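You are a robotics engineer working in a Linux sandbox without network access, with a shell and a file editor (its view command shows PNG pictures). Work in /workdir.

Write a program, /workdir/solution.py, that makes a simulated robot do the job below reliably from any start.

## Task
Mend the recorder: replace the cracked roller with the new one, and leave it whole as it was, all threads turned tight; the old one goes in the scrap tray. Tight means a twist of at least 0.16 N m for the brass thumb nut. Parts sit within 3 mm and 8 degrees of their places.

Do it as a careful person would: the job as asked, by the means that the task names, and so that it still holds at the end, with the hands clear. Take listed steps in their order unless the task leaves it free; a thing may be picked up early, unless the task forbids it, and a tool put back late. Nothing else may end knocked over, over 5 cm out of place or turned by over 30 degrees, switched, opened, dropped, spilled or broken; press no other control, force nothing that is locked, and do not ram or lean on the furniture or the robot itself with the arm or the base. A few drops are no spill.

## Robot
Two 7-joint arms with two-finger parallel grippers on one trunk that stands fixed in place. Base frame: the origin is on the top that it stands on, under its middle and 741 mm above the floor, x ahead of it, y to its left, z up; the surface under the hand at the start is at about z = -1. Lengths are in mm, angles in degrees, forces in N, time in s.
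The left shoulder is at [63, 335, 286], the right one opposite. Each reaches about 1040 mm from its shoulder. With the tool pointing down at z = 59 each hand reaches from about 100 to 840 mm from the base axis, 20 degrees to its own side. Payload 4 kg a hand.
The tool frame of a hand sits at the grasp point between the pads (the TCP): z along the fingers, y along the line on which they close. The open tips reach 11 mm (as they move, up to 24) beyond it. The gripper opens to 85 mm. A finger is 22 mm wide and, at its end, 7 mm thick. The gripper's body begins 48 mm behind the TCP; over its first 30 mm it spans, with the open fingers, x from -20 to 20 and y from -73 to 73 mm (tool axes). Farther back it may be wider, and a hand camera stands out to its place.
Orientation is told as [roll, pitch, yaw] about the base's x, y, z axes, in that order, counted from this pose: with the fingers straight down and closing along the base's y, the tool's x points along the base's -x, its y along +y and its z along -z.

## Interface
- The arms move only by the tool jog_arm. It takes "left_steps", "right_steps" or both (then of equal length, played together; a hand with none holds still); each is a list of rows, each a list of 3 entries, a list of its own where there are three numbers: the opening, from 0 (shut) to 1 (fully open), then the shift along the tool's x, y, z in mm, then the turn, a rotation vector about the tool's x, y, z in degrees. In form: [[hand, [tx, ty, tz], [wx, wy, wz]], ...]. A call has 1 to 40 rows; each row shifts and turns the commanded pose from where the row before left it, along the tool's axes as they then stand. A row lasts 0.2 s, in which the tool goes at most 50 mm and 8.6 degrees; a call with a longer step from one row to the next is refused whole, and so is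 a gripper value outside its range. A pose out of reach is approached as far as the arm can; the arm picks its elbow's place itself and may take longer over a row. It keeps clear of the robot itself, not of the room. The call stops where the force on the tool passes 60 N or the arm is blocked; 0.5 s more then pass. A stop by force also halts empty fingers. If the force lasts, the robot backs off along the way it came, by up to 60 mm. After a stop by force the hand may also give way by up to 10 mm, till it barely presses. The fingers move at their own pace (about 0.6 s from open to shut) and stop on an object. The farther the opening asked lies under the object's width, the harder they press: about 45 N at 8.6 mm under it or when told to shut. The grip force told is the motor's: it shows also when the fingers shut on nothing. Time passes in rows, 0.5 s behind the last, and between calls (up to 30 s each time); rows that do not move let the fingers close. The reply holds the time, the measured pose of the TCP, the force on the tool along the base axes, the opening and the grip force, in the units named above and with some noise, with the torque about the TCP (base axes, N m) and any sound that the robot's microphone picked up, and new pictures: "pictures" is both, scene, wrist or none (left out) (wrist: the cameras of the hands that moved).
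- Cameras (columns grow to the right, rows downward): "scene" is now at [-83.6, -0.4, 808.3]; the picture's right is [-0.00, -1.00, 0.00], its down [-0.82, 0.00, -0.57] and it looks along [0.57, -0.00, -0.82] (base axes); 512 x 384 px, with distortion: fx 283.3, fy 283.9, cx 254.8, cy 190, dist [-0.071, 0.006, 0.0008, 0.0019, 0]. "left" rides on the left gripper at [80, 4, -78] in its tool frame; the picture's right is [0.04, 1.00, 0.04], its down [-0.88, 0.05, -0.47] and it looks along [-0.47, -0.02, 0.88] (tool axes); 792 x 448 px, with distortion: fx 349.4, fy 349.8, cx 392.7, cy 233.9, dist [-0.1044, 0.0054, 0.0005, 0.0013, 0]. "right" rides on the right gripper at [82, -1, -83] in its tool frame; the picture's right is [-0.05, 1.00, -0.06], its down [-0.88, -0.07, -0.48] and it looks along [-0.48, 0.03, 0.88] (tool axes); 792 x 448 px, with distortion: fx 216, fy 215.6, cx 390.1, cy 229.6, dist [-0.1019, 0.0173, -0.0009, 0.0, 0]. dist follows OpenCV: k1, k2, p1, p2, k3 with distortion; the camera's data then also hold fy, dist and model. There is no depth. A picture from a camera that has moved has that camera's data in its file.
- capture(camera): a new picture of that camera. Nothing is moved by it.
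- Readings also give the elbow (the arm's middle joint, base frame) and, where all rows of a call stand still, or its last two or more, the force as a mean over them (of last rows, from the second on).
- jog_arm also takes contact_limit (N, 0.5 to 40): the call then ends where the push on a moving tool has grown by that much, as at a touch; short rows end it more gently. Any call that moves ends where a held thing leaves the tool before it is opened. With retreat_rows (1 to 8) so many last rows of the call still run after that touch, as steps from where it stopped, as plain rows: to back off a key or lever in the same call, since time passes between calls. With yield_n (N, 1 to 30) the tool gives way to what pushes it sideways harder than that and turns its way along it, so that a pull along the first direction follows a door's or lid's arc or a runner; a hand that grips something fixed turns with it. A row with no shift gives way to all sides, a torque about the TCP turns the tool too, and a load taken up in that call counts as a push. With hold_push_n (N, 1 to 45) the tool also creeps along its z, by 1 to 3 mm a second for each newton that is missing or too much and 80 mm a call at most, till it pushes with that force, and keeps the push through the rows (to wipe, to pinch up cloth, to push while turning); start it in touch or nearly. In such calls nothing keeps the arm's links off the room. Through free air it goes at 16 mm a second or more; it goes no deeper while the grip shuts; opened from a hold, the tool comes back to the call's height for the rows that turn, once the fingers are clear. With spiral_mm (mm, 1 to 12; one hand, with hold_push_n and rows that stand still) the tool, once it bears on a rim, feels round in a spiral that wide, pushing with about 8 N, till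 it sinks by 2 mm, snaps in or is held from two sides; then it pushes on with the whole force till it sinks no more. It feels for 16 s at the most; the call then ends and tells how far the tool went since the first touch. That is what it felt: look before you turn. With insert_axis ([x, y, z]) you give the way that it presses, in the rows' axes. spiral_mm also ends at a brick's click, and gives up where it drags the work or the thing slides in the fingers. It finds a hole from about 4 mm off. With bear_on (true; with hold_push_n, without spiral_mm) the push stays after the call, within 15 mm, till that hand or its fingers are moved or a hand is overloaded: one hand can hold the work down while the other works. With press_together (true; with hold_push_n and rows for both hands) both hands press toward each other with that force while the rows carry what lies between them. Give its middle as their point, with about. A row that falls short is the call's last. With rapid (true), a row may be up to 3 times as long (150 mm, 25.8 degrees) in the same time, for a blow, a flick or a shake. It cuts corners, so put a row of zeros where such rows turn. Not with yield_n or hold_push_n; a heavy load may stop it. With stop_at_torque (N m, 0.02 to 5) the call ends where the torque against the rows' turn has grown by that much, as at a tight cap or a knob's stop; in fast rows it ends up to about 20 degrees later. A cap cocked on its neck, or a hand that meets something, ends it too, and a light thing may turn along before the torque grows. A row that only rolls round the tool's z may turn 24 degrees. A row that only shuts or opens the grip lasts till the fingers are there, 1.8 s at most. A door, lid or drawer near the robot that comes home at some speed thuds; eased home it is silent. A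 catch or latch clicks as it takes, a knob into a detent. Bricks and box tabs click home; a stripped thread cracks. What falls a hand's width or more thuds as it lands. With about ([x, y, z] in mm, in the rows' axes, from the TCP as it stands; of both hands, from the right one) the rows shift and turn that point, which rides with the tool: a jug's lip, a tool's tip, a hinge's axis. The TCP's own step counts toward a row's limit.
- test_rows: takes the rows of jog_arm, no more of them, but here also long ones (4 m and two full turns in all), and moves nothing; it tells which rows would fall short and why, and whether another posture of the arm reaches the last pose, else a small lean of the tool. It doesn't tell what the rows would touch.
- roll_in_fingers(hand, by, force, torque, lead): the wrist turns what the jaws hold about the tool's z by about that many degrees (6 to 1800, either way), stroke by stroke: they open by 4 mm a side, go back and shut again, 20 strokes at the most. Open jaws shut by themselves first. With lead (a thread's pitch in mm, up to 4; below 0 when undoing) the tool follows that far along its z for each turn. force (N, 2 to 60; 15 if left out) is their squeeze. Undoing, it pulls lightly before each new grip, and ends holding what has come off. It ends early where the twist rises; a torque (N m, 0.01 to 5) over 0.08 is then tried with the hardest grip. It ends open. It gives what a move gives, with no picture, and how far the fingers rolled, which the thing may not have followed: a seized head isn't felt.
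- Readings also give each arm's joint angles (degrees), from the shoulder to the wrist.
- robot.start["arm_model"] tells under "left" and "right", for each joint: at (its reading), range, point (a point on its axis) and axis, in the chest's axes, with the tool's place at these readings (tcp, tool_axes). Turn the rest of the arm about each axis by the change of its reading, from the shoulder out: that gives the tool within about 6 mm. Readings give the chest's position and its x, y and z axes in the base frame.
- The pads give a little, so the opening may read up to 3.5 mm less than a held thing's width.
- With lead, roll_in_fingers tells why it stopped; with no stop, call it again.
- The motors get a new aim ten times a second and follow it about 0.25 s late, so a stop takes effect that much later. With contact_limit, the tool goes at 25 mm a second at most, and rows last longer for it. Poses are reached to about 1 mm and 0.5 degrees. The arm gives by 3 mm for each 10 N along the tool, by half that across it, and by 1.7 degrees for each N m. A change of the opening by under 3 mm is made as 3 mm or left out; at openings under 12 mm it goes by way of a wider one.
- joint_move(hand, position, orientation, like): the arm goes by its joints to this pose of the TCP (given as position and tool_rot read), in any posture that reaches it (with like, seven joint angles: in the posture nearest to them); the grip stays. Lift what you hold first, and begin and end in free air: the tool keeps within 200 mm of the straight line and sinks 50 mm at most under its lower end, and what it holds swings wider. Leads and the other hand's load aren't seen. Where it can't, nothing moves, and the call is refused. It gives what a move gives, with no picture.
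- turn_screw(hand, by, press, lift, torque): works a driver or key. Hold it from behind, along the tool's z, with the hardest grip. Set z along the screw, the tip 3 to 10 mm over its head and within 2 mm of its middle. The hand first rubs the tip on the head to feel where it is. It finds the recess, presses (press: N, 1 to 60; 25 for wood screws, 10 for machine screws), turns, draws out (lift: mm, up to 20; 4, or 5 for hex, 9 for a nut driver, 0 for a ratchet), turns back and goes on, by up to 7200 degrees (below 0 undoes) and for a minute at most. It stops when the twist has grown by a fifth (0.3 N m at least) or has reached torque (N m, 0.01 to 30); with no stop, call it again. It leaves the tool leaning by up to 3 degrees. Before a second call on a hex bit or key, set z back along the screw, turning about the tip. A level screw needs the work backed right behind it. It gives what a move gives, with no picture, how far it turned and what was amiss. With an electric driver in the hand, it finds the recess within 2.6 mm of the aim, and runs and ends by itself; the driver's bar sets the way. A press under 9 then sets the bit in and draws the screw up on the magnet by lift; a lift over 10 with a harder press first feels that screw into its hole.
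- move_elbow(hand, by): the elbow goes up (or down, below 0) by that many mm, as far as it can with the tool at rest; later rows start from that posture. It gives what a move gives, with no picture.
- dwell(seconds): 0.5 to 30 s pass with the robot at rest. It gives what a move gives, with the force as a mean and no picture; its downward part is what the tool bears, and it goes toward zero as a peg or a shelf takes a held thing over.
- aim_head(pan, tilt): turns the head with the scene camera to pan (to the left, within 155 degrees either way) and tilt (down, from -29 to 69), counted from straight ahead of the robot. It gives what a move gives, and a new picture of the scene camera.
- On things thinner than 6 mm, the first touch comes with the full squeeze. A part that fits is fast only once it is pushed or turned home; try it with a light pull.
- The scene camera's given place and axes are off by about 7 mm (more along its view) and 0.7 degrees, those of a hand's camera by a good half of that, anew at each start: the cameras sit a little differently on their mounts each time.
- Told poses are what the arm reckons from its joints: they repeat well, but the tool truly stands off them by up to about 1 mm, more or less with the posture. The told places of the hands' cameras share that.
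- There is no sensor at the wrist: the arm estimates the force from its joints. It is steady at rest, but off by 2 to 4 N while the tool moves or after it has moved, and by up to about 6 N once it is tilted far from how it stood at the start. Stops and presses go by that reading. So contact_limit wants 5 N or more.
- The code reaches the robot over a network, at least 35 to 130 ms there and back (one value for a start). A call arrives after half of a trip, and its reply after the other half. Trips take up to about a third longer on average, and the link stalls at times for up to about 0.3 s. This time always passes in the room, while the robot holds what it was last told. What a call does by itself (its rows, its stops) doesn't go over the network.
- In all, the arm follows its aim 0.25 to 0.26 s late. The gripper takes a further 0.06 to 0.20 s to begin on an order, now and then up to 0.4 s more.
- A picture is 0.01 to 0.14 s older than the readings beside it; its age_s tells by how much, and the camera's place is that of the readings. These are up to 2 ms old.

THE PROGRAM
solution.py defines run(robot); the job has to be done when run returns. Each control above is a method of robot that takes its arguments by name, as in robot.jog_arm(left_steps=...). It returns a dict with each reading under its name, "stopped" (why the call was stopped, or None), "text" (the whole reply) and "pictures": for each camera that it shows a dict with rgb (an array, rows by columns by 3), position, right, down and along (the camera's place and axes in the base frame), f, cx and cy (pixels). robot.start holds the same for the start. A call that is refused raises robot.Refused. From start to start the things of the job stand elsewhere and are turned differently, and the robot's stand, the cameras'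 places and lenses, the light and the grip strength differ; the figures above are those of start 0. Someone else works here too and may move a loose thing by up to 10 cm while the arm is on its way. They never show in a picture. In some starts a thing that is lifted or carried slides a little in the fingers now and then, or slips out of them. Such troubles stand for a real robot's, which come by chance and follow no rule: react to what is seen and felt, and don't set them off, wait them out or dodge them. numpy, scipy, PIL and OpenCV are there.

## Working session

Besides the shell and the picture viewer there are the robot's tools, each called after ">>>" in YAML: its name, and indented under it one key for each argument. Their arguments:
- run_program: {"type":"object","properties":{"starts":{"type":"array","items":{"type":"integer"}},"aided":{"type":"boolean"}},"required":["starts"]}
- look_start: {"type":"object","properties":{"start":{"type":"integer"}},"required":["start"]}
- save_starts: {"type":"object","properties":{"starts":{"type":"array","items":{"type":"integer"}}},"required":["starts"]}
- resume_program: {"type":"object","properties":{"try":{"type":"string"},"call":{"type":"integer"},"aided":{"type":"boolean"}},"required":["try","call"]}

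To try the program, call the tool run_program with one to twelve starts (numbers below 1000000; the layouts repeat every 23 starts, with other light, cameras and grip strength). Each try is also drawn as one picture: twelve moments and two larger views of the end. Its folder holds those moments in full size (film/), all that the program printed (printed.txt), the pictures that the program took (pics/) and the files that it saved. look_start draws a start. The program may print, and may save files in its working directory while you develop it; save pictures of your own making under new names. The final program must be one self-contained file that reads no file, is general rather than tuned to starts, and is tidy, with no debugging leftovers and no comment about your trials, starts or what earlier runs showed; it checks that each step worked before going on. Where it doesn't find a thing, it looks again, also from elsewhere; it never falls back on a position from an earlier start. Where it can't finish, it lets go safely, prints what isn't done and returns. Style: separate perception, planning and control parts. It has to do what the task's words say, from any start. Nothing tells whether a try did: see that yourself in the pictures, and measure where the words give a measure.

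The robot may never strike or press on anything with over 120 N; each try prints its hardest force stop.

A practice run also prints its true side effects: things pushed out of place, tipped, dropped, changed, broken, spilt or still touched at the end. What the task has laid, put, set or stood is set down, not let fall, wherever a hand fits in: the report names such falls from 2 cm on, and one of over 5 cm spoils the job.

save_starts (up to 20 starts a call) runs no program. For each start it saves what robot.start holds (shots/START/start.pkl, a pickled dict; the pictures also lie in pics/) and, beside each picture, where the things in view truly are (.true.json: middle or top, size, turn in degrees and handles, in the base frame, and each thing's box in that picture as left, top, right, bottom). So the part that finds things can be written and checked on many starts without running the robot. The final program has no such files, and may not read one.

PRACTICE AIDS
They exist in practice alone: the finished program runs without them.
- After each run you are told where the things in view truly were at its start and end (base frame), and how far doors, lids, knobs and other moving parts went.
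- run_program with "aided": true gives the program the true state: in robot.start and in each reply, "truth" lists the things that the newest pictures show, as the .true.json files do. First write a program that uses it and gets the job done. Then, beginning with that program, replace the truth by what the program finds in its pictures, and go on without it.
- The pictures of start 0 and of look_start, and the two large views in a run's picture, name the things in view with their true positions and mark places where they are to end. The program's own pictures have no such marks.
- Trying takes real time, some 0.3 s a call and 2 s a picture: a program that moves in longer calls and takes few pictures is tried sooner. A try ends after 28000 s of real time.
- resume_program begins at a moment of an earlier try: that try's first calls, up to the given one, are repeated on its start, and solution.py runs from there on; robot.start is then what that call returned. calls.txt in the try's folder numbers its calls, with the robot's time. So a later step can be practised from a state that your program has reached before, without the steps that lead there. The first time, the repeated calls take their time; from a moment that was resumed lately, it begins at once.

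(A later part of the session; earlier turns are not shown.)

```bash
cd /workdir && ls && ls dev dev/src && cat dev/src/a_head.py dev/src/b_perception.py
```

```text
dev
pics
runs
shots
solution.py
start0
tmp
dev:
cam.py
cap2.py
hook.py
lib0.py
mont.py
ov.py
ov2.py
src
statics.py

dev/src:
a_head.py
b_perception.py
c_planning.py
d_control.py
import cv2
import numpy as np
from scipy.optimize import least_squares
from scipy.spatial.transform import Rotation

UP = np.array([0.0, 0.0, 1.0])


def heading(angle):
    """The level unit vector at this angle from the base's x."""
    return np.array([np.cos(np.radians(angle)), np.sin(np.radians(angle)), 0.0])


def bearing(vector):
    return np.degrees(np.arctan2(vector[1], vector[0]))


def wrap(angle):
    return (angle + 180.0) % 360.0 - 180.0


def at_height(point, z):
    return np.array([point[0], point[1], z], float)


def level_distance(a, b):
    return float(np.hypot(a[0] - b[0], a[1] - b[1]))


def tool_axes(attitude):
    """The tool's axes, as columns, at this [roll, pitch, yaw]."""
    return Rotation.from_euler("xyz", attitude, degrees=True).as_matrix() @ np.diag([-1.0, 1.0, -1.0])


class Frame:
    """A level frame on a thing: u along its yaw, v a quarter turn clockwise from that, w up."""

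    def __init__(self, origin, yaw=90.0, scale=1.0):
        self.origin, self.yaw, self.scale = np.array(origin, float), float(yaw), float(scale)
        self.axes = np.array([heading(yaw), heading(yaw - 90), UP])

    def to_base(self, local):
        return self.origin + self.scale * np.asarray(local, float) @ self.axes

    def to_local(self, point):
        return (np.asarray(point, float) - self.origin) @ self.axes.T / self.scale

    def at(self, u, v, w=0.0):
        return self.to_base([u, v, w])


class Grid:
    """A raster over a frame's plane; columns run along u and rows along v."""

    def __init__(self, frame, half_u, half_v, step):
        self.frame, self.step = frame, step
        self.half = np.round(np.array([half_u, half_v]) / step).astype(int)
        self.u, self.v = np.meshgrid(*(step * np.arange(-n, n + 1.0) for n in self.half))

    def points(self):
        return self.frame.to_base(np.dstack([self.u, self.v, np.zeros_like(self.u)]))

    def point(self, pixel):
        return self.frame.at(*((np.asarray(pixel, float) - self.half) * self.step))

    def pixels(self, points):
        return self.frame.to_local(points)[..., :2] / self.step + self.half


USUAL_SCALE = 1.025
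BODY_V = -56.0
STRIPE_END, STRIPE_PITCH = 35.0, 7.35
STRIPE_CORNERS = np.array([[a * STRIPE_END, b * 1.5 * STRIPE_PITCH, 0] for a in (-1, 1) for b in (-1, 1)])
# ======================================================================================================================
# Perception
# ======================================================================================================================

class View:
    """A picture with the place and the lens of its camera."""

    def __init__(self, picture, tool=np.eye(3)):
        self.rgb = np.asarray(picture["rgb"], np.float32)
        self.tool = tool
        self.told_position = np.array(picture["position"], float)
        self.told_axes = Rotation.from_matrix([picture["right"], picture["down"], picture["along"]]).as_matrix()
        self.focal = np.array([picture["f"], picture.get("fy", picture["f"])], float)
        self.centre = np.array([picture["cx"], picture["cy"]], float)
        self.dist = np.array(picture.get("dist", np.zeros(5)), float)
        self.mount(np.zeros(6))

    def mount(self, error):
        """Corrects the camera's told pose by a shift and a turn in the tool's axes."""
        self.position = self.told_position + self.tool @ error[:3]
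        self.axes = self.told_axes @ Rotation.from_rotvec(self.tool @ error[3:], degrees=True).as_matrix().T
        return self

    def project(self, points):
        """The pixels of base points; those outside the lens's field land far off the picture."""
        seen = (np.asarray(points, float) - self.position) @ self.axes.T
        depth = np.maximum(seen[..., 2], 1.0)
        x, y = seen[..., 0] / depth, seen[..., 1] / depth
        k1, k2, p1, p2, k3 = self.dist
        r = x * x + y * y
        gain = 1 + r * (k1 + r * (k2 + r * k3))
        bent = np.stack([x * gain + 2 * p1 * x * y + p2 * (r + 2 * x * x),
                         y * gain + p1 * (r + 2 * y * y) + 2 * p2 * x * y], -1)
        in_field = (r < 9) & (1 + r * (3 * k1 + r * (5 * k2 + r * 7 * k3)) > 0.1)
        return np.where(in_field[..., None], bent * self.focal + self.centre, -1000.0)

    def sees(self, points):
        pixels = self.project(points)
        return np.all((pixels >= 1) & (pixels <= np.array(self.rgb.shape[1::-1]) - 2), -1)

    def sample(self, points, image=None):
        """The picture's values at a two-dimensional array of base points."""
        pixels = self.project(points).astype(np.float32)
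        return cv2.remap(self.rgb if image is None else image, pixels, None, cv2.INTER_LINEAR,
                         borderMode=cv2.BORDER_REPLICATE)


def tones(rgb):
    """Brightness, redness and yellowness as logarithms, so that the light's strength and cast only add to them."""
    r, g, b = np.moveaxis(np.log(np.asarray(rgb, np.float32) + 8.0), -1, 0)
    return np.stack([(r + 2 * g + b) / 4, r - g, g - b], -1)


def best_match(view, area, sketch, half, yaws, scale):
    """Where in the area (a Grid) a sketch of this half size fits best: the correlation and the sketch's frame."""
    reach = scale * np.hypot(*half)
    patch = Grid(area.frame, reach, reach, area.step)
    points = Grid(area.frame, *((area.half + patch.half) * area.step), area.step).points()
    plan = tones(view.sample(points))
    plan[~view.sees(points)] = np.median(plan, (0, 1))
    best = (-1.0, area.frame)
    for yaw in yaws:
        u, v, _ = np.moveaxis(Frame(area.frame.origin, yaw, scale).to_local(patch.points()), -1, 0)
        inside = ((abs(u) < half[0]) & (abs(v) < half[1])).astype(np.float32)
        model = cv2.GaussianBlur(tones(sketch(u, v)), (0, 0), 0.8)
        model = (model - model[inside > 0].mean(0)) * inside[..., None]
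        sums = [cv2.matchTemplate(layer, inside, cv2.TM_CCORR) for layer in cv2.split(plan)]
        spread = cv2.matchTemplate((plan ** 2).sum(-1), inside, cv2.TM_CCORR) - sum(s * s for s in sums) / inside.sum()
        spread = np.maximum(spread, 0.01 * inside.sum())
        scores = cv2.matchTemplate(plan, model, cv2.TM_CCORR) / np.sqrt(spread * (model ** 2).sum())
        _, score, _, pixel = cv2.minMaxLoc(scores)
        if score > best[0]:
            best = (score, Frame(area.point(pixel), yaw, scale))
    return best


def canvas(u, colour):
    return np.full(u.shape + (3,), colour, np.float32)


def sketch_recorder(u, v):
    sketch = canvas(u, (100, 100, 105))
    sketch[(abs(u) < 132) & (abs(v) < 100)] = (190, 185, 180)
    for middle, colour in ((70, (160, 160, 160)), (-70, (160, 140, 130))):
        reel = np.hypot(u - middle, v + 43)
        sketch[reel < 50], sketch[reel < 20], sketch[reel < 7] = colour, 200, 70
    for left, right, colour in ((-128, -84, (215, 190, 135)), (78, 90, (160, 55, 45)), (115, 127, 60)):
        sketch[(u > left) & (u < right) & (abs(v - 69) < 15)] = colour
    sketch[(abs(u) < 66) & (abs(v - 55) < 27)] = 50
    sketch[(abs(u) < 35) & (abs(v - 55) < 12)] = 80
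    return sketch


def stripes(u, v, blur):
    """How much of each point the cover's four stripes take up, when seen with this blur."""
    def band(x, half):
        return (np.tanh((x + half) / blur) - np.tanh((x - half) / blur)) / 2
    return band(u, STRIPE_END) * sum(band(v - k * STRIPE_PITCH, 1.1) for k in (-1.5, -0.5, 0.5, 1.5))


def sketch_cover(u, v):
    return canvas(u, 55) + 130 * stripes(u, v, 0.8)[..., None]


def find_recorder(view, area):
    """The recorder's rough frame within an area at about its deck's height, or None."""
    score, body = best_match(view, area, sketch_recorder, (150, 115), range(0, 360, 4), USUAL_SCALE)
    return Frame(body.at(0, -BODY_V, 30), body.yaw, body.scale) if score > 0.5 else None


def find_cover(view, guess, radius, turn):
    """The corners of the cover's striped field, within a radius and a turn of a guess of its frame, or None."""
    yaws = guess.yaw + np.arange(-turn, turn + 1, 3)
    score, rough = best_match(view, Grid(Frame(guess.origin), radius, radius, 1), sketch_cover, (41, 19), yaws, guess.scale)
    if score < 0.45:
        return None
    field = Grid(rough, STRIPE_END + 5, 17, 0.5)
    light = view.sample(field.points()).min(-1).ravel()
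    u, v = field.u.ravel(), field.v.ravel()

    def warp(p):
        return np.eye(2) + p[2:6].reshape(2, 2) / 30

    def misfit(p):
        pattern = stripes(*warp(p) @ [u - p[0], v - p[1]], p[6])
        terms = np.column_stack([pattern, pattern * u, pattern * u * u, pattern * v, np.ones_like(u), u, v])
        return terms @ np.linalg.lstsq(terms, light, rcond=None)[0] - light

    fit = least_squares(misfit, [0, 0, 0, 0, 0, 0, 1.5], max_nfev=40)
    if fit.fun.var() > 0.25 * light.var() or not view.sees(field.points()).all():
        return None
    corners = np.linalg.solve(warp(fit.x), STRIPE_CORNERS[:, :2].T).T + fit.x[:2]
    return rough.to_base(np.c_[corners, np.zeros(4)])


def frame_of_cover(corners):
    along = corners[2:].mean(0) - corners[:2].mean(0)
    return Frame(corners.mean(0), bearing(along), np.linalg.norm(along) / (2 * STRIPE_END))


def calibrate(sightings, guess, doubt):
    """A hand camera's mounting error, the cover's frame and the misfit in pixels, from (view, stripe corners) pairs.

    doubt tells by how much the guess may be off in x, y, z, yaw and scale."""
    pixels = [view.project(corners) for view, corners in sightings]
    prior = np.r_[np.zeros(6), guess.origin, guess.yaw, guess.scale]
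    spread = np.r_[4, 4, 4, 0.5, 0.5, 0.5, doubt]

    def misfit(p):
        corners = Frame(p[6:9], *p[9:]).to_base(STRIPE_CORNERS)
        off = [view.mount(p[:6]).project(corners) - seen for (view, _), seen in zip(sightings, pixels)]
        return np.r_[np.ravel(off), 0.3 * (p - prior) / spread]

    fit = least_squares(misfit, prior, loss="soft_l1", f_scale=0.6)
    return fit.x[:6], Frame(fit.x[6:9], *fit.x[9:]), np.sqrt(np.mean(fit.fun ** 2))
```

```bash
cd /workdir && cat dev/src/c_planning.py dev/src/d_control.py dev/hook.py && tail -80 solution.py
```

```text
# ======================================================================================================================
# Planning
# ======================================================================================================================

class Arm:
    """What one arm can reach, and where it has to go to see something."""

    def __init__(self, model, chest, camera):
        shoulder, elbow, wrist = np.array(model["point"], float)[1::2]
        self.shoulder = shoulder + chest
        self.sign = np.sign(shoulder[1])
        self.span = np.linalg.norm(elbow - shoulder) + np.linalg.norm(wrist - elbow) - 15
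        self.hand_length = np.linalg.norm(model["tcp"] - wrist)
        self.camera = camera

    def spare_reach(self, position, attitude=(0, 0, 0)):
        wrist = position - self.hand_length * tool_axes(attitude)[:, 2]
        return self.span - np.linalg.norm(wrist - self.shoulder)

    def easy_yaw(self, position):
        """The yaw at which the last joint stands in the middle of its range."""
        return bearing(position - self.shoulder) + 180

    def twist(self, position, yaw):
        return wrap(yaw - self.easy_yaw(position))

    def posture(self, position, yaw, elbow_out=False):
        """Rough joint angles for a pose, with the elbow up or swung outward."""
        turn, twist = -self.sign * bearing(position - self.shoulder), -self.sign * self.twist(position, yaw)
        if elbow_out:
            return [float(turn - 55), 50, -75, 95, 20, 60, float(twist)]
        return [float(turn), 30, 0, 75, 0, 75, float(twist)]

    def viewpoint(self, target, yaw, height, ahead, aside):
        """The TCP at which the camera, from this height, sees the target at these slopes ahead of and beside it."""
        camera = target + height * (UP - ahead * heading(yaw) - aside * heading(yaw + 90))
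        return camera - tool_axes([0, 0, yaw]) @ self.camera
# ======================================================================================================================
# Control
# ======================================================================================================================

class Trouble(Exception):
    """A step that could not be done."""


class Hand:
    """Moves and senses with one arm."""

    def __init__(self, robot, side, readings):
        self.robot, self.side, self.readings = robot, side, readings
        self.opening = min(self.width, FULL_OPENING)
        self.mount = np.zeros(6)
        camera = self.axes.T @ (self.look().position - self.position)
        self.arm = Arm(robot.start["arm_model"][side], np.array(readings["chest position"], float), camera)

    def reading(self, name):
        return np.array(self.readings[f"{self.side}_{name}"], float)

    position = property(lambda self: self.reading("position"))
    attitude = property(lambda self: self.reading("tool_rot"))
    axes = property(lambda self: tool_axes(self.attitude))
    force = property(lambda self: self.reading("wrist_force"))
    width = property(lambda self: float(self.reading("grip_width")))

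    def note(self, reply):
        self.readings.update(reply)
        return reply

    def look(self):
        return View(self.robot.capture(camera=self.side)["pictures"][self.side], self.axes).mount(self.mount)

    def row(self, shift=(0, 0, 0), turn=(0, 0, 0)):
        return [float(self.opening / FULL_OPENING), [float(x) for x in shift], [float(x) for x in turn]]

    def jog(self, rows, **options):
        for first in range(0, len(rows), 40):
            reply = self.note(self.robot.jog_arm(**{f"{self.side}_steps": rows[first:first + 40]}, **options))
            if reply["stopped"]:
                break
        return reply

    def move(self, position, attitude=None, step=40.0):
        """Goes through free air to a pose, turning the way that keeps the last joint in its range."""
        start = self.attitude
        turn = np.zeros(3) if attitude is None else attitude - start
        turn[2] = (self.arm.twist(position, start[2] + turn[2]) + self.arm.easy_yaw(position)
                   - self.arm.twist(self.position, start[2]) - self.arm.easy_yaw(self.position))
        shift = position - self.position
        count = int(max(np.linalg.norm(shift) / step, np.linalg.norm(turn) / 8)) + 1
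        axes = [tool_axes(start + turn * k / count) for k in range(count + 1)]
        rows = [self.row(a.T @ shift / count, Rotation.from_matrix(a.T @ b).as_rotvec(degrees=True))
                for a, b in zip(axes, axes[1:])]
        reply = self.jog(rows + [self.row()])
        if np.linalg.norm(self.position - position) > 10:
            raise Trouble(f"the {self.side} hand fell short of its goal ({reply['stopped'] or 'out of reach'})")

    def settle(self, position, attitude):
        """Goes to a pose as exactly as the arm can."""
        for _ in range(4):
            self.move(position, attitude)
            if level_distance(self.position, position) < 0.3:
                break

    def repose(self, position, attitude, elbow_out=False):
        """Goes to a pose by the joints, which also sets the elbow."""
        self.note(self.robot.joint_move(hand=self.side, position=[float(x) for x in position],
                                        orientation=[float(x) for x in wrap(np.array(attitude))],
                                        like=self.arm.posture(position, attitude[2], elbow_out)))

    def shift(self, vector, step=40.0, **options):
        count = int(np.linalg.norm(vector) / step) + 1
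        return self.jog([self.row(self.axes.T @ vector / count)] * count, **options)

    def rise_to(self, z, step=40.0):
        if z > self.position[2] + 1:
            self.shift((z - self.position[2]) * UP, step)

    def lower_to(self, z, step=1.5):
        """Goes down to z or till it touches something; tells whether it touched. A touch has to be felt twice."""
        stop = np.inf
        while self.shift((z - self.position[2]) * UP, step, contact_limit=6)["stopped"]:
            if self.position[2] > stop - 0.5:
                return True
            stop, step = self.position[2], min(step, 1.5)
        return False

    def grip(self, opening):
        self.opening = float(np.clip(opening, 0, FULL_OPENING))
        self.jog([self.row()] * 2)


import pickle, time
class Spy:
    """development only: counts calls, keeps pictures with the truth"""
    def __init__(s,robot,n0=0):
        s._r=robot; s.start=robot.start; s.Refused=robot.Refused; s.n=n0; s.truth={}; s.t=0; s.log=open('trace.txt','w'); s.last=dict(robot.start)
    def __getattr__(s,name):
        f=getattr(s._r,name)
        def call(**k):
            s.n+=1
            try: r=f(**k)
            except Exception as e:
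                print(s.n,name,'REFUSED',e,file=s.log,flush=True); raise
            s.last.update(r); s.t=s.last['time_s']
            side=k.get('hand') or ('left' if 'left_steps' in k else 'right' if 'right_steps' in k else None)
            import traceback
            where='>'.join(x.name for x in traceback.extract_stack()[:-1] if x.name not in('run','<module>','jog','<lambda>','main','_run'))[-70:]
            if side:
                g=lambda n:r.get(side+'_'+n)
                extra=[l for l in r['text'].split('\n') if not l.startswith(('left_','right_','chest','head','time')) and 'joints allow' not in l]
                print(s.n,s.t,where,side[0],g('position'),g('tool_rot'),'F',g('wrist_force'),'T',g('torque'),'w',g('grip_width'),g('grasp_force'),'q',[round(x) for x in g('joint angles')],'ez',g('elbow')[2],[e[:110] for e in extra] or '',file=s.log,flush=True)
            else: print(s.n,s.t,where,name,k,file=s.log,flush=True)
            for c,p in (r.get('pictures') or {}).items():
                p=dict(p); p['rgb']=cv2.imencode('.png',np.asarray(p['rgb']))[1]
                pickle.dump({'pic':p,'truth':r.get('truth'),'p':s.last.get(c+'_position'),'rot':s.last.get(c+'_tool_rot'),'w':s.last.get(c+'_grip_width'),'where':where},open(f'v{s.n:04d}_{c}.pkl','wb'))
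                s.truth=r.get('truth')
            return r
        return call

    def rise_to(self, z, step=40.0):
        if z > self.position[2] + 1:
            self.shift((z - self.position[2]) * UP, step)

    def lower_to(self, z, step=1.5):
        """Goes down to z or till it touches something; tells whether it touched. A touch has to be felt twice."""
        stop = np.inf
        while self.shift((z - self.position[2]) * UP, step, contact_limit=6)["stopped"]:
            if self.position[2] > stop - 0.5:
                return True
            stop, step = self.position[2], min(step, 1.5)
        return False

    def grip(self, opening):
        self.opening = float(np.clip(opening, 0, FULL_OPENING))
        self.jog([self.row()] * 2)


import pickle, time
class Spy:
    """development only: counts calls, keeps pictures with the truth"""
    def __init__(s,robot,n0=0):
        s._r=robot; s.start=robot.start; s.Refused=robot.Refused; s.n=n0; s.truth={}; s.t=0; s.log=open('trace.txt','w'); s.last=dict(robot.start)
    def __getattr__(s,name):
        f=getattr(s._r,name)
        def call(**k):
            s.n+=1
            try: r=f(**k)
            except Exception as e:
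                print(s.n,name,'REFUSED',e,file=s.log,flush=True); raise
            s.last.update(r); s.t=s.last['time_s']
            side=k.get('hand') or ('left' if 'left_steps' in k else 'right' if 'right_steps' in k else None)
            import traceback
            where='>'.join(x.name for x in traceback.extract_stack()[:-1] if x.name not in('run','<module>','jog','<lambda>','main','_run'))[-70:]
            if side:
                g=lambda n:r.get(side+'_'+n)
                extra=[l for l in r['text'].split('\n') if not l.startswith(('left_','right_','chest','head','time')) and 'joints allow' not in l]
                print(s.n,s.t,where,side[0],g('position'),g('tool_rot'),'F',g('wrist_force'),'T',g('torque'),'w',g('grip_width'),g('grasp_force'),'q',[round(x) for x in g('joint angles')],'ez',g('elbow')[2],[e[:110] for e in extra] or '',file=s.log,flush=True)
            else: print(s.n,s.t,where,name,k,file=s.log,flush=True)
            for c,p in (r.get('pictures') or {}).items():
                p=dict(p); p['rgb']=cv2.imencode('.png',np.asarray(p['rgb']))[1]
                pickle.dump({'pic':p,'truth':r.get('truth'),'p':s.last.get(c+'_position'),'rot':s.last.get(c+'_tool_rot'),'w':s.last.get(c+'_grip_width'),'where':where},open(f'v{s.n:04d}_{c}.pkl','wb'))
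                s.truth=r.get('truth')
            return r
        return call
FULL_OPENING=85.
def run(robot):
    np.set_printoptions(precision=2,suppress=True,linewidth=170)
    robot=Spy(robot); rd=dict(robot.start); T0=time.time()
    hands=[Hand(robot,s,rd) for s in('left','right')]
    def home(h):
        h.rise_to(380); p=np.array([430,h.arm.sign*450,380]); h.repose(p,[0,0,180])
    for h in hands: home(h)
    rec=find_recorder(View(robot.capture(camera='scene')['pictures']['scene']),Grid(Frame([550,0,90]),550,300,4))
    doubt=[50,50,50,10,0.1]
    for h in hands:
        def view(t,yaw,height,ahead,aside):
            p=h.arm.viewpoint(t,yaw,height,ahead,aside)
            if h.arm.spare_reach(p)<0 or abs(h.arm.twist(p,yaw))>135: print('skip',h.side,yaw); return None
            h.rise_to(p[2]); h.move(p,[0,0,yaw]); return h.look()
        S=[]
        for dy,hh,ah,sd in((105,230,0.3,0),(70,150,0.25,-0.3),(20,150,0.25,0.4),(20,145,0.25,-0.4),(65,145,0.7,0),(115,145,0.6,0.3),(160,145,0.25,0.4),(160,150,0.25,-0.4),(110,145,0.25,0.3)):
            v=view(rec.origin,rec.yaw+dy,hh,ah,sd)
            if v is None: continue
            c=find_cover(v,rec,50 if not S else 20,9)
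            if c is None: print('no cover',dy); continue
            if not S and h.side=='left': rec=Frame(c.mean(0),frame_of_cover(c).yaw,rec.scale)
            S.append((v,c))
        if len(S)<3: print('few'); home(h); continue
        h.mount,F,rms=calibrate(S,rec,doubt); print(h.side,v and v.focal,h.arm.camera,len(S),h.mount,F.origin,F.yaw,F.scale,rms,[(t['centre'],t['size'],t['yaw'],t['foot_top_z']) for t in robot.truth if 'cover' in t['name']])
        rec=F
        p=rec.origin+45*UP
        if h.arm.spare_reach(p)>0:
            h.opening=0; h.move(p+15*UP,[0,0,rec.yaw+90]); h.move(p-12*UP); h.lower_to(p[2]-35,0.8); print('touch',h.position[2]-24); h.opening=85; h.rise_to(p[2]+15)
        view(rec.at(0,15,-36),rec.yaw+105,190,0.2,0)
        for u,v_ in([(230,-50)] if h.side=='left' else [(0,90),(-230,50),(-230,-110)]):
            view(rec.at(u,v_,-110),rec.yaw+90,300,0.35,0)
        home(h)
    print('real',time.time()-T0)
```

```bash
cd /workdir && ls runs/027_start14 runs/027_start1 && cat dev/mont.py dev/cam.py && ls runs/020_start0 runs/021_start0 runs/023_start0 runs/024_start0 | head -120; nproc; free -g
```

```text
runs/027_start1:
calls.txt
film
film.png
pics
printed.txt
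solution.py
trace.txt
v0001_left.pkl
v0002_right.pkl
v0007_scene.pkl
v0009_left.pkl
v0011_left.pkl
v0013_left.pkl
v0015_left.pkl
v0017_left.pkl
v0019_left.pkl
v0021_left.pkl
v0024_left.pkl
v0026_left.pkl
v0034_left.pkl
v0037_left.pkl
v0041_right.pkl
v0043_right.pkl
v0045_right.pkl
v0048_right.pkl
v0050_right.pkl
v0052_right.pkl
v0055_right.pkl
v0057_right.pkl

runs/027_start14:
calls.txt
film
film.png
pics
printed.txt
solution.py
trace.txt
v0001_left.pkl
v0002_right.pkl
v0006_scene.pkl
v0008_left.pkl
v0010_left.pkl
v0012_left.pkl
v0014_left.pkl
v0016_left.pkl
v0018_left.pkl
v0020_left.pkl
v0023_left.pkl
v0025_left.pkl
v0033_left.pkl
v0036_left.pkl
v0040_right.pkl
v0042_right.pkl
v0044_right.pkl
v0046_right.pkl
v0048_right.pkl
v0050_right.pkl
v0053_right.pkl
v0055_right.pkl
v0063_right.pkl
v0066_right.pkl
v0068_right.pkl
import sys,cv2,numpy as np,pickle
def load(f):
    if f.endswith('.pkl'):
        d=pickle.load(open(f,'rb')); d=d.get('pic',d); return d['rgb'][:,:,::-1].copy()
    return cv2.imread(f)
def mont(ims,cols):
    h=max(i.shape[0] for i in ims); w=max(i.shape[1] for i in ims)
    ims=[cv2.copyMakeBorder(i,0,h-i.shape[0],0,w-i.shape[1],0) for i in ims]
    while len(ims)%cols: ims.append(ims[0]*0)
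    return np.vstack([np.hstack(ims[i:i+cols]) for i in range(0,len(ims),cols)])
if __name__=='__main__':
    out,cols,rot=sys.argv[1],int(sys.argv[2]),int(sys.argv[3])
    ims=[]
    for f in sys.argv[4:]:
        im=np.ascontiguousarray(np.rot90(load(f),rot)); cv2.putText(im,f.split('/')[-1],(5,15),0,.5,(0,255,255),1); ims.append(im)
    cv2.imwrite(out,mont(ims,cols))
import numpy as np, cv2, pickle
def K(p): return np.array([[p['f'],0,p['cx']],[0,p['fy'],p['cy']],[0,0,1.]])
def RC(p): return np.array([p['right'],p['down'],p['along']])
def proj(p,X):
    c=(np.asarray(X,float)-p['position'])@RC(p).T
    x=c[...,0]/c[...,2];y=c[...,1]/c[...,2];r=x*x+y*y;k1,k2,p1,p2,k3=p['dist']
    s=1+k1*r+k2*r*r+k3*r**3
    return np.stack([p['f']*(x*s+2*p1*x*y+p2*(r+2*x*x))+p['cx'],p['fy']*(y*s+p1*(r+2*y*y)+2*p2*x*y)+p['cy']],-1)
def ortho(p,c,z,ang,hw,hh,res):
    a=np.radians(ang);U=np.array([np.cos(a),np.sin(a),0]);V=np.array([np.sin(a),-np.cos(a),0])
    uu,vv=np.meshgrid(np.arange(-hw,hw,res),np.arange(-hh,hh,res))
    X=np.array([c[0],c[1],z])+uu[...,None]*U+vv[...,None]*V
    m=proj(p,X).astype(np.float32)
    return cv2.remap(p['rgb'],m[...,0],m[...,1],cv2.INTER_CUBIC)
def grid(im,hw,hh,res,step=10):
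    im=im[:,:,::-1].copy()
    for u in range(-int(hw//step)*step,int(hw),step):
        x=int((u+hw)/res); cv2.line(im,(x,0),(x,8),(0,255,0),1)
        if u%(2*step)==0: cv2.putText(im,str(u),(x-10,20),0,.4,(0,255,0),1)
        for v in range(-int(hh//step)*step,int(hh),step):
            y=int((v+hh)/res); cv2.circle(im,(x,y),1,(0,255,0),-1)
            if u==0: cv2.putText(im,str(v),(2,y+4),0,.4,(0,255,0),1)
    return im
def L(f): 
    d=pickle.load(open(f,'rb')); return d.get('pic',d)
runs/020_start0:
all.pkl
b0.pkl
b1.pkl
b2.pkl
calls.txt
film
film.png
k1.pkl
k2.pkl
k3.pkl
pics
printed.txt
r0.pkl
r1.pkl
r2.pkl
r3.pkl
solution.py
sp0.pkl
sp1.pkl
sp2.pkl
sp3.pkl

runs/021_start0:
c0.pkl
c1.pkl
c2.pkl
c3.pkl
calls.txt
film
film.png
n0.pkl
n1.pkl
n2.pkl
n3.pkl
n4.pkl
n5.pkl
n6.pkl
n8.pkl
pics
printed.txt
s0.pkl
s1.pkl
s2.pkl
s3.pkl
s4.pkl
solution.py

runs/023_start0:
c2.pkl
c3.pkl
c4.pkl
c5.pkl
calls.txt
film
film.png
pics
printed.txt
solution.py

runs/024_start0:
calls.txt
film
film.png
pics
printed.txt
solution.py
t0.pkl
t1.pkl
t2.pkl
t3.pkl
v1.pkl
v2.pkl
v4.pkl
2
               total        used        free      shared  buff/cache   available
Mem:               3           0           3           0           0           3
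Swap:              0           0           0
```

View /workdir/start0/pics/000_scene.png

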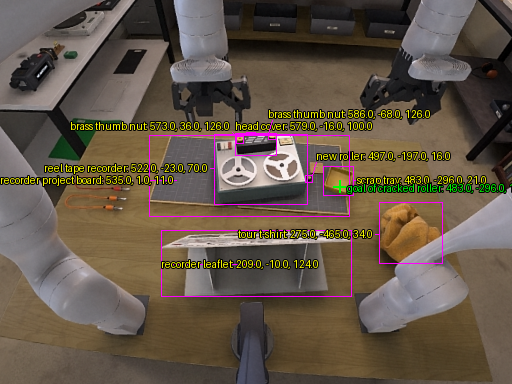

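```bash
cd /workdir && cat > dev/mont.py <<'E'
import sys,cv2,numpy as np,pickle
def load(f):
    if f.endswith('.pkl'):
        d=pickle.load(open(f,'rb')); d=d.get('pic',d); im=d['rgb']
        if im.ndim<3: im=cv2.imdecode(im,1)
        return im[:,:,::-1].copy()
    return cv2.imread(f)
def mont(ims,cols):
    h=max(i.shape[0] for i in ims); w=max(i.shape[1] for i in ims)
    ims=[cv2.copyMakeBorder(i,0,h-i.shape[0],0,w-i.shape[1],0) for i in ims]
    while len(ims)%cols: ims.append(ims[0]*0)
    return np.vstack([np.hstack(ims[i:i+cols]) for i in range(0,len(ims),cols)])
if __name__=='__main__':
    out,cols,rot=sys.argv[1],int(sys.argv[2]),int(sys.argv[3])
    ims=[]
    for f in sys.argv[4:]:
        im=np.ascontiguousarray(np.rot90(load(f),rot)); cv2.putText(im,'/'.join(f.split('/')[-2:]),(5,15),0,.5,(0,255,255),1); ims.append(im)
    cv2.imwrite(out,mont(ims,cols))
E
python dev/mont.py tmp/m.png 2 0 runs/027_start14/v0033_left.pkl runs/027_start14/v0036_left.pkl runs/027_start14/v0066_right.pkl runs/027_start14/v0068_right.pkl runs/027_start1/v0055_right.pkl runs/027_start1/v0057_right.pkl
```

```text
(no output)
```

View /workdir/tmp/m.png

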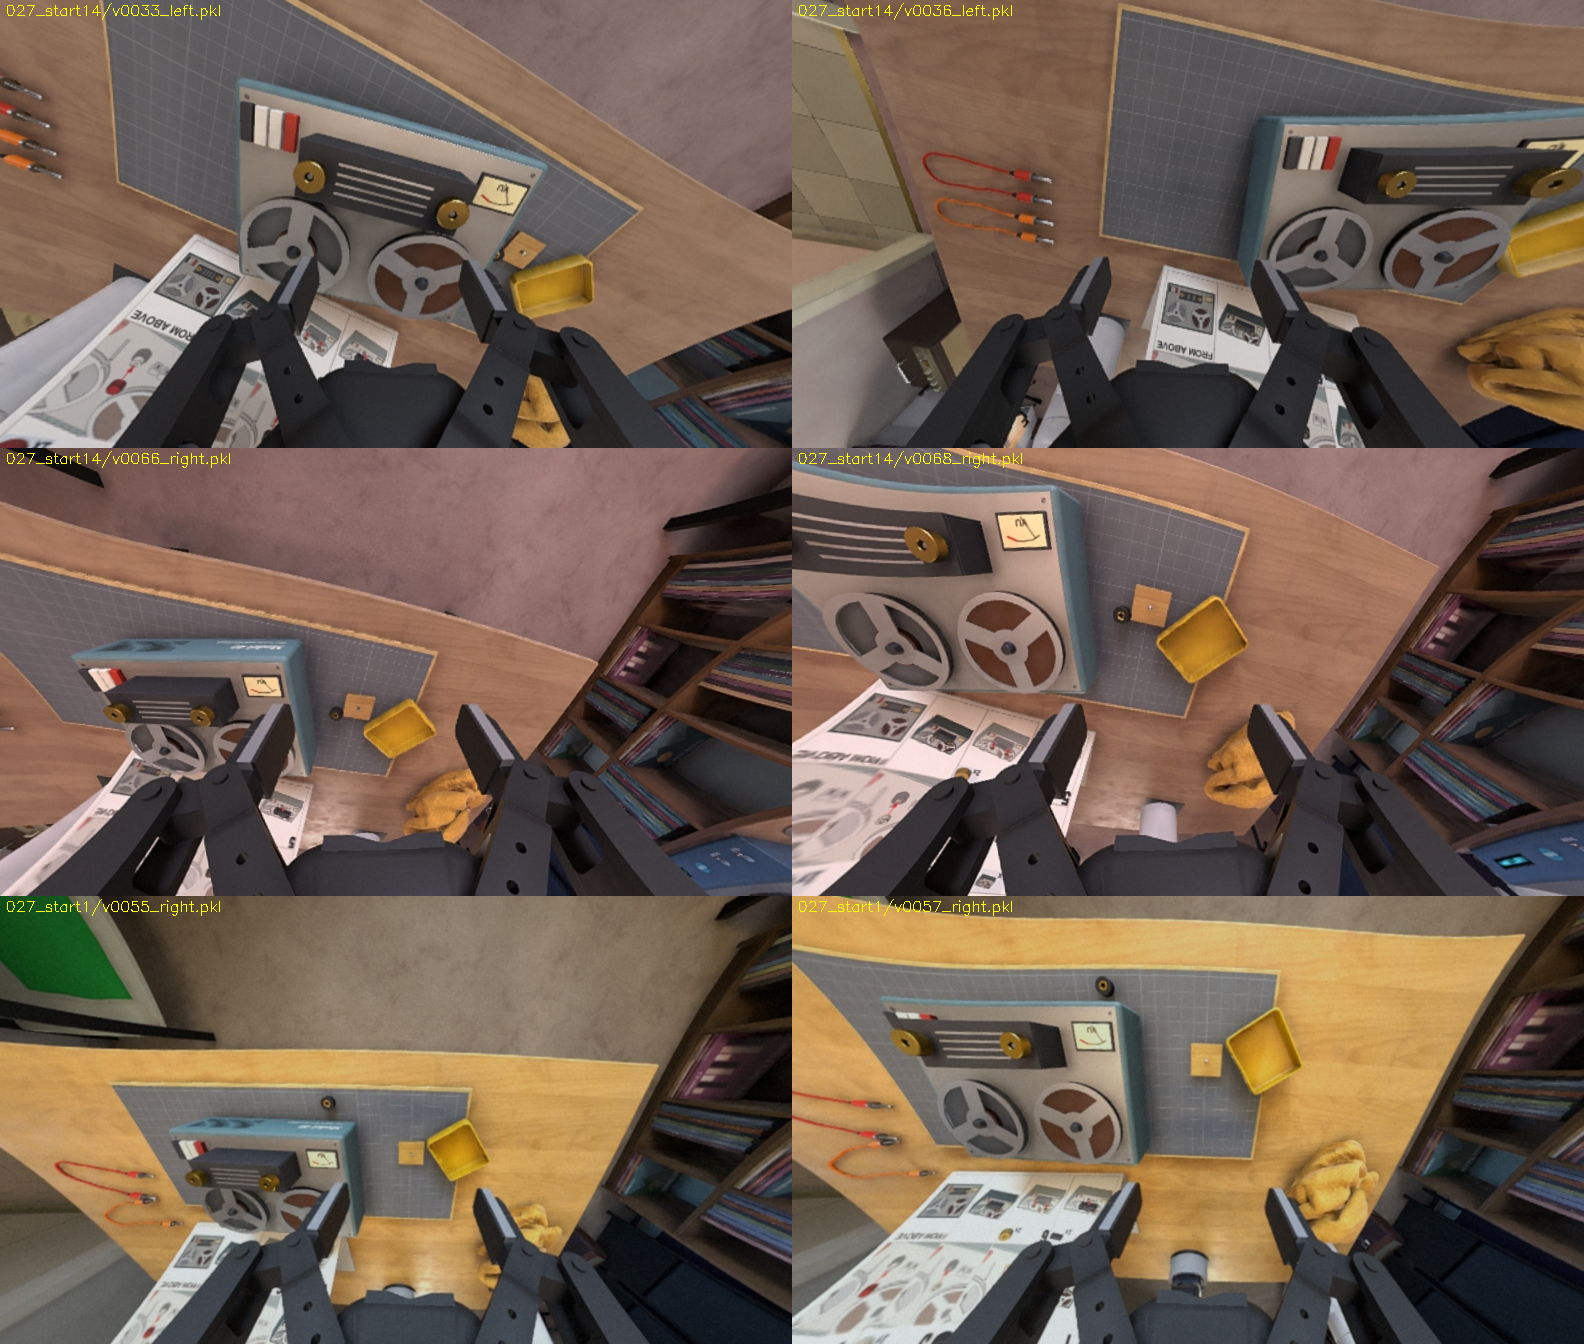

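```bash
cd /workdir && python dev/mont.py tmp/m.png 2 0 runs/020_start0/all.pkl runs/020_start0/b1.pkl runs/020_start0/r1.pkl runs/021_start0/n1.pkl runs/021_start0/s1.pkl runs/021_start0/c1.pkl; python - <<'E'
import pickle
d=pickle.load(open('/workdir/runs/020_start0/all.pkl','rb'))
print(d.keys())
for t in d['truth']: print(t)
E
```

```text
dict_keys(['pic', 'truth', 'p', 'R'])
{'name': 'new roller', 'centre': [498.0, -197.0, 16.0], 'size': [22.0, 22.0, 11.0], 'yaw': -45.0, 'tilt': 0, 'foot_top_z': [10.0, 21.0]}
{'name': 'roller spacer', 'centre': [442.0, 239.0, 14.0], 'size': [15.0, 14.0, 7.0], 'yaw': 60.0, 'tilt': 0, 'foot_top_z': [10.0, 18.0]}
{'name': 'head cover', 'centre': [592.0, 240.0, 30.0], 'size': [131.0, 45.0, 39.0], 'yaw': 97.0, 'tilt': 0, 'foot_top_z': [10.0, 49.0]}
{'name': 'roller cap', 'centre': [483.0, 241.0, 15.0], 'size': [19.0, 19.0, 10.0], 'yaw': 96.0, 'tilt': 0, 'foot_top_z': [10.0, 20.0]}
{'name': 'brass thumb nut', 'centre': [442.0, 197.0, 16.0], 'size': [22.0, 21.0, 12.0], 'yaw': -30.0, 'tilt': 0, 'foot_top_z': [10.0, 22.0]}
{'name': 'brass thumb nut', 'centre': [481.0, 198.0, 16.0], 'size': [22.0, 21.0, 12.0], 'yaw': 0.0, 'tilt': 0, 'foot_top_z': [10.0, 22.0]}
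{'name': 'cracked roller', 'centre': [483.0, 279.0, 16.0], 'size': [22.0, 22.0, 11.0], 'yaw': 60.0, 'tilt': 0, 'foot_top_z': [10.0, 21.0]}
{'name': 'reel scrap', 'top': [483.0, -296.0, 14.0], 'size': [87.0, 74.0], 'yaw': 156.0}
{'name': 'orange patch plug', 'centre': [426.0, 452.0, 6.0], 'size': [14.0, 14.0, 67.0], 'yaw': -14.0, 'tilt': 90, 'foot_top_z': [-1.0, 13.0]}
{'name': 'orange patch plug', 'centre': [390.0, 455.0, 6.0], 'size': [14.0, 14.0, 67.0], 'yaw': -172.0, 'tilt': 90, 'foot_top_z': [-1.0, 13.0]}
{'name': 'red patch plug', 'centre': [465.0, 448.0, 6.0], 'size': [14.0, 14.0, 67.0], 'yaw': -176.0, 'tilt': 90, 'foot_top_z': [-1.0, 13.0]}
{'name': 'red patch plug', 'centre': [501.0, 445.0, 6.0], 'size': [14.0, 14.0, 67.0], 'yaw': -37.0, 'tilt': 90, 'foot_top_z': [-1.0, 13.0]}
{'name': 'recorder project board', 'centre': [535.0, 0.0, 11.0], 'size': [656.0, 300.0, 24.0], 'yaw': 85.0, 'tilt': 0, 'foot_top_z': [-1.0, 23.0]}
{'name': 'scrap tray', 'centre': [483.0, -296.0, 21.0], 'size': [93.0, 80.0, 21.0], 'yaw': 156.0, 'tilt': 0, 'foot_top_z': [10.0, 31.0]}
{'name': 'reel tape recorder', 'centre': [522.0, -24.0, 70.0], 'size': [281.0, 216.0, 119.0], 'yaw': 97.0, 'tilt': 0, 'foot_top_z': [10.0, 129.0]}
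{'name': 'recorder leaflet', 'centre': [209.0, -10.0, 124.0], 'size': [395.0, 181.0, 249.0], 'yaw': 92.0, 'tilt': 0, 'foot_top_z': [-1.0, 248.0]}
```

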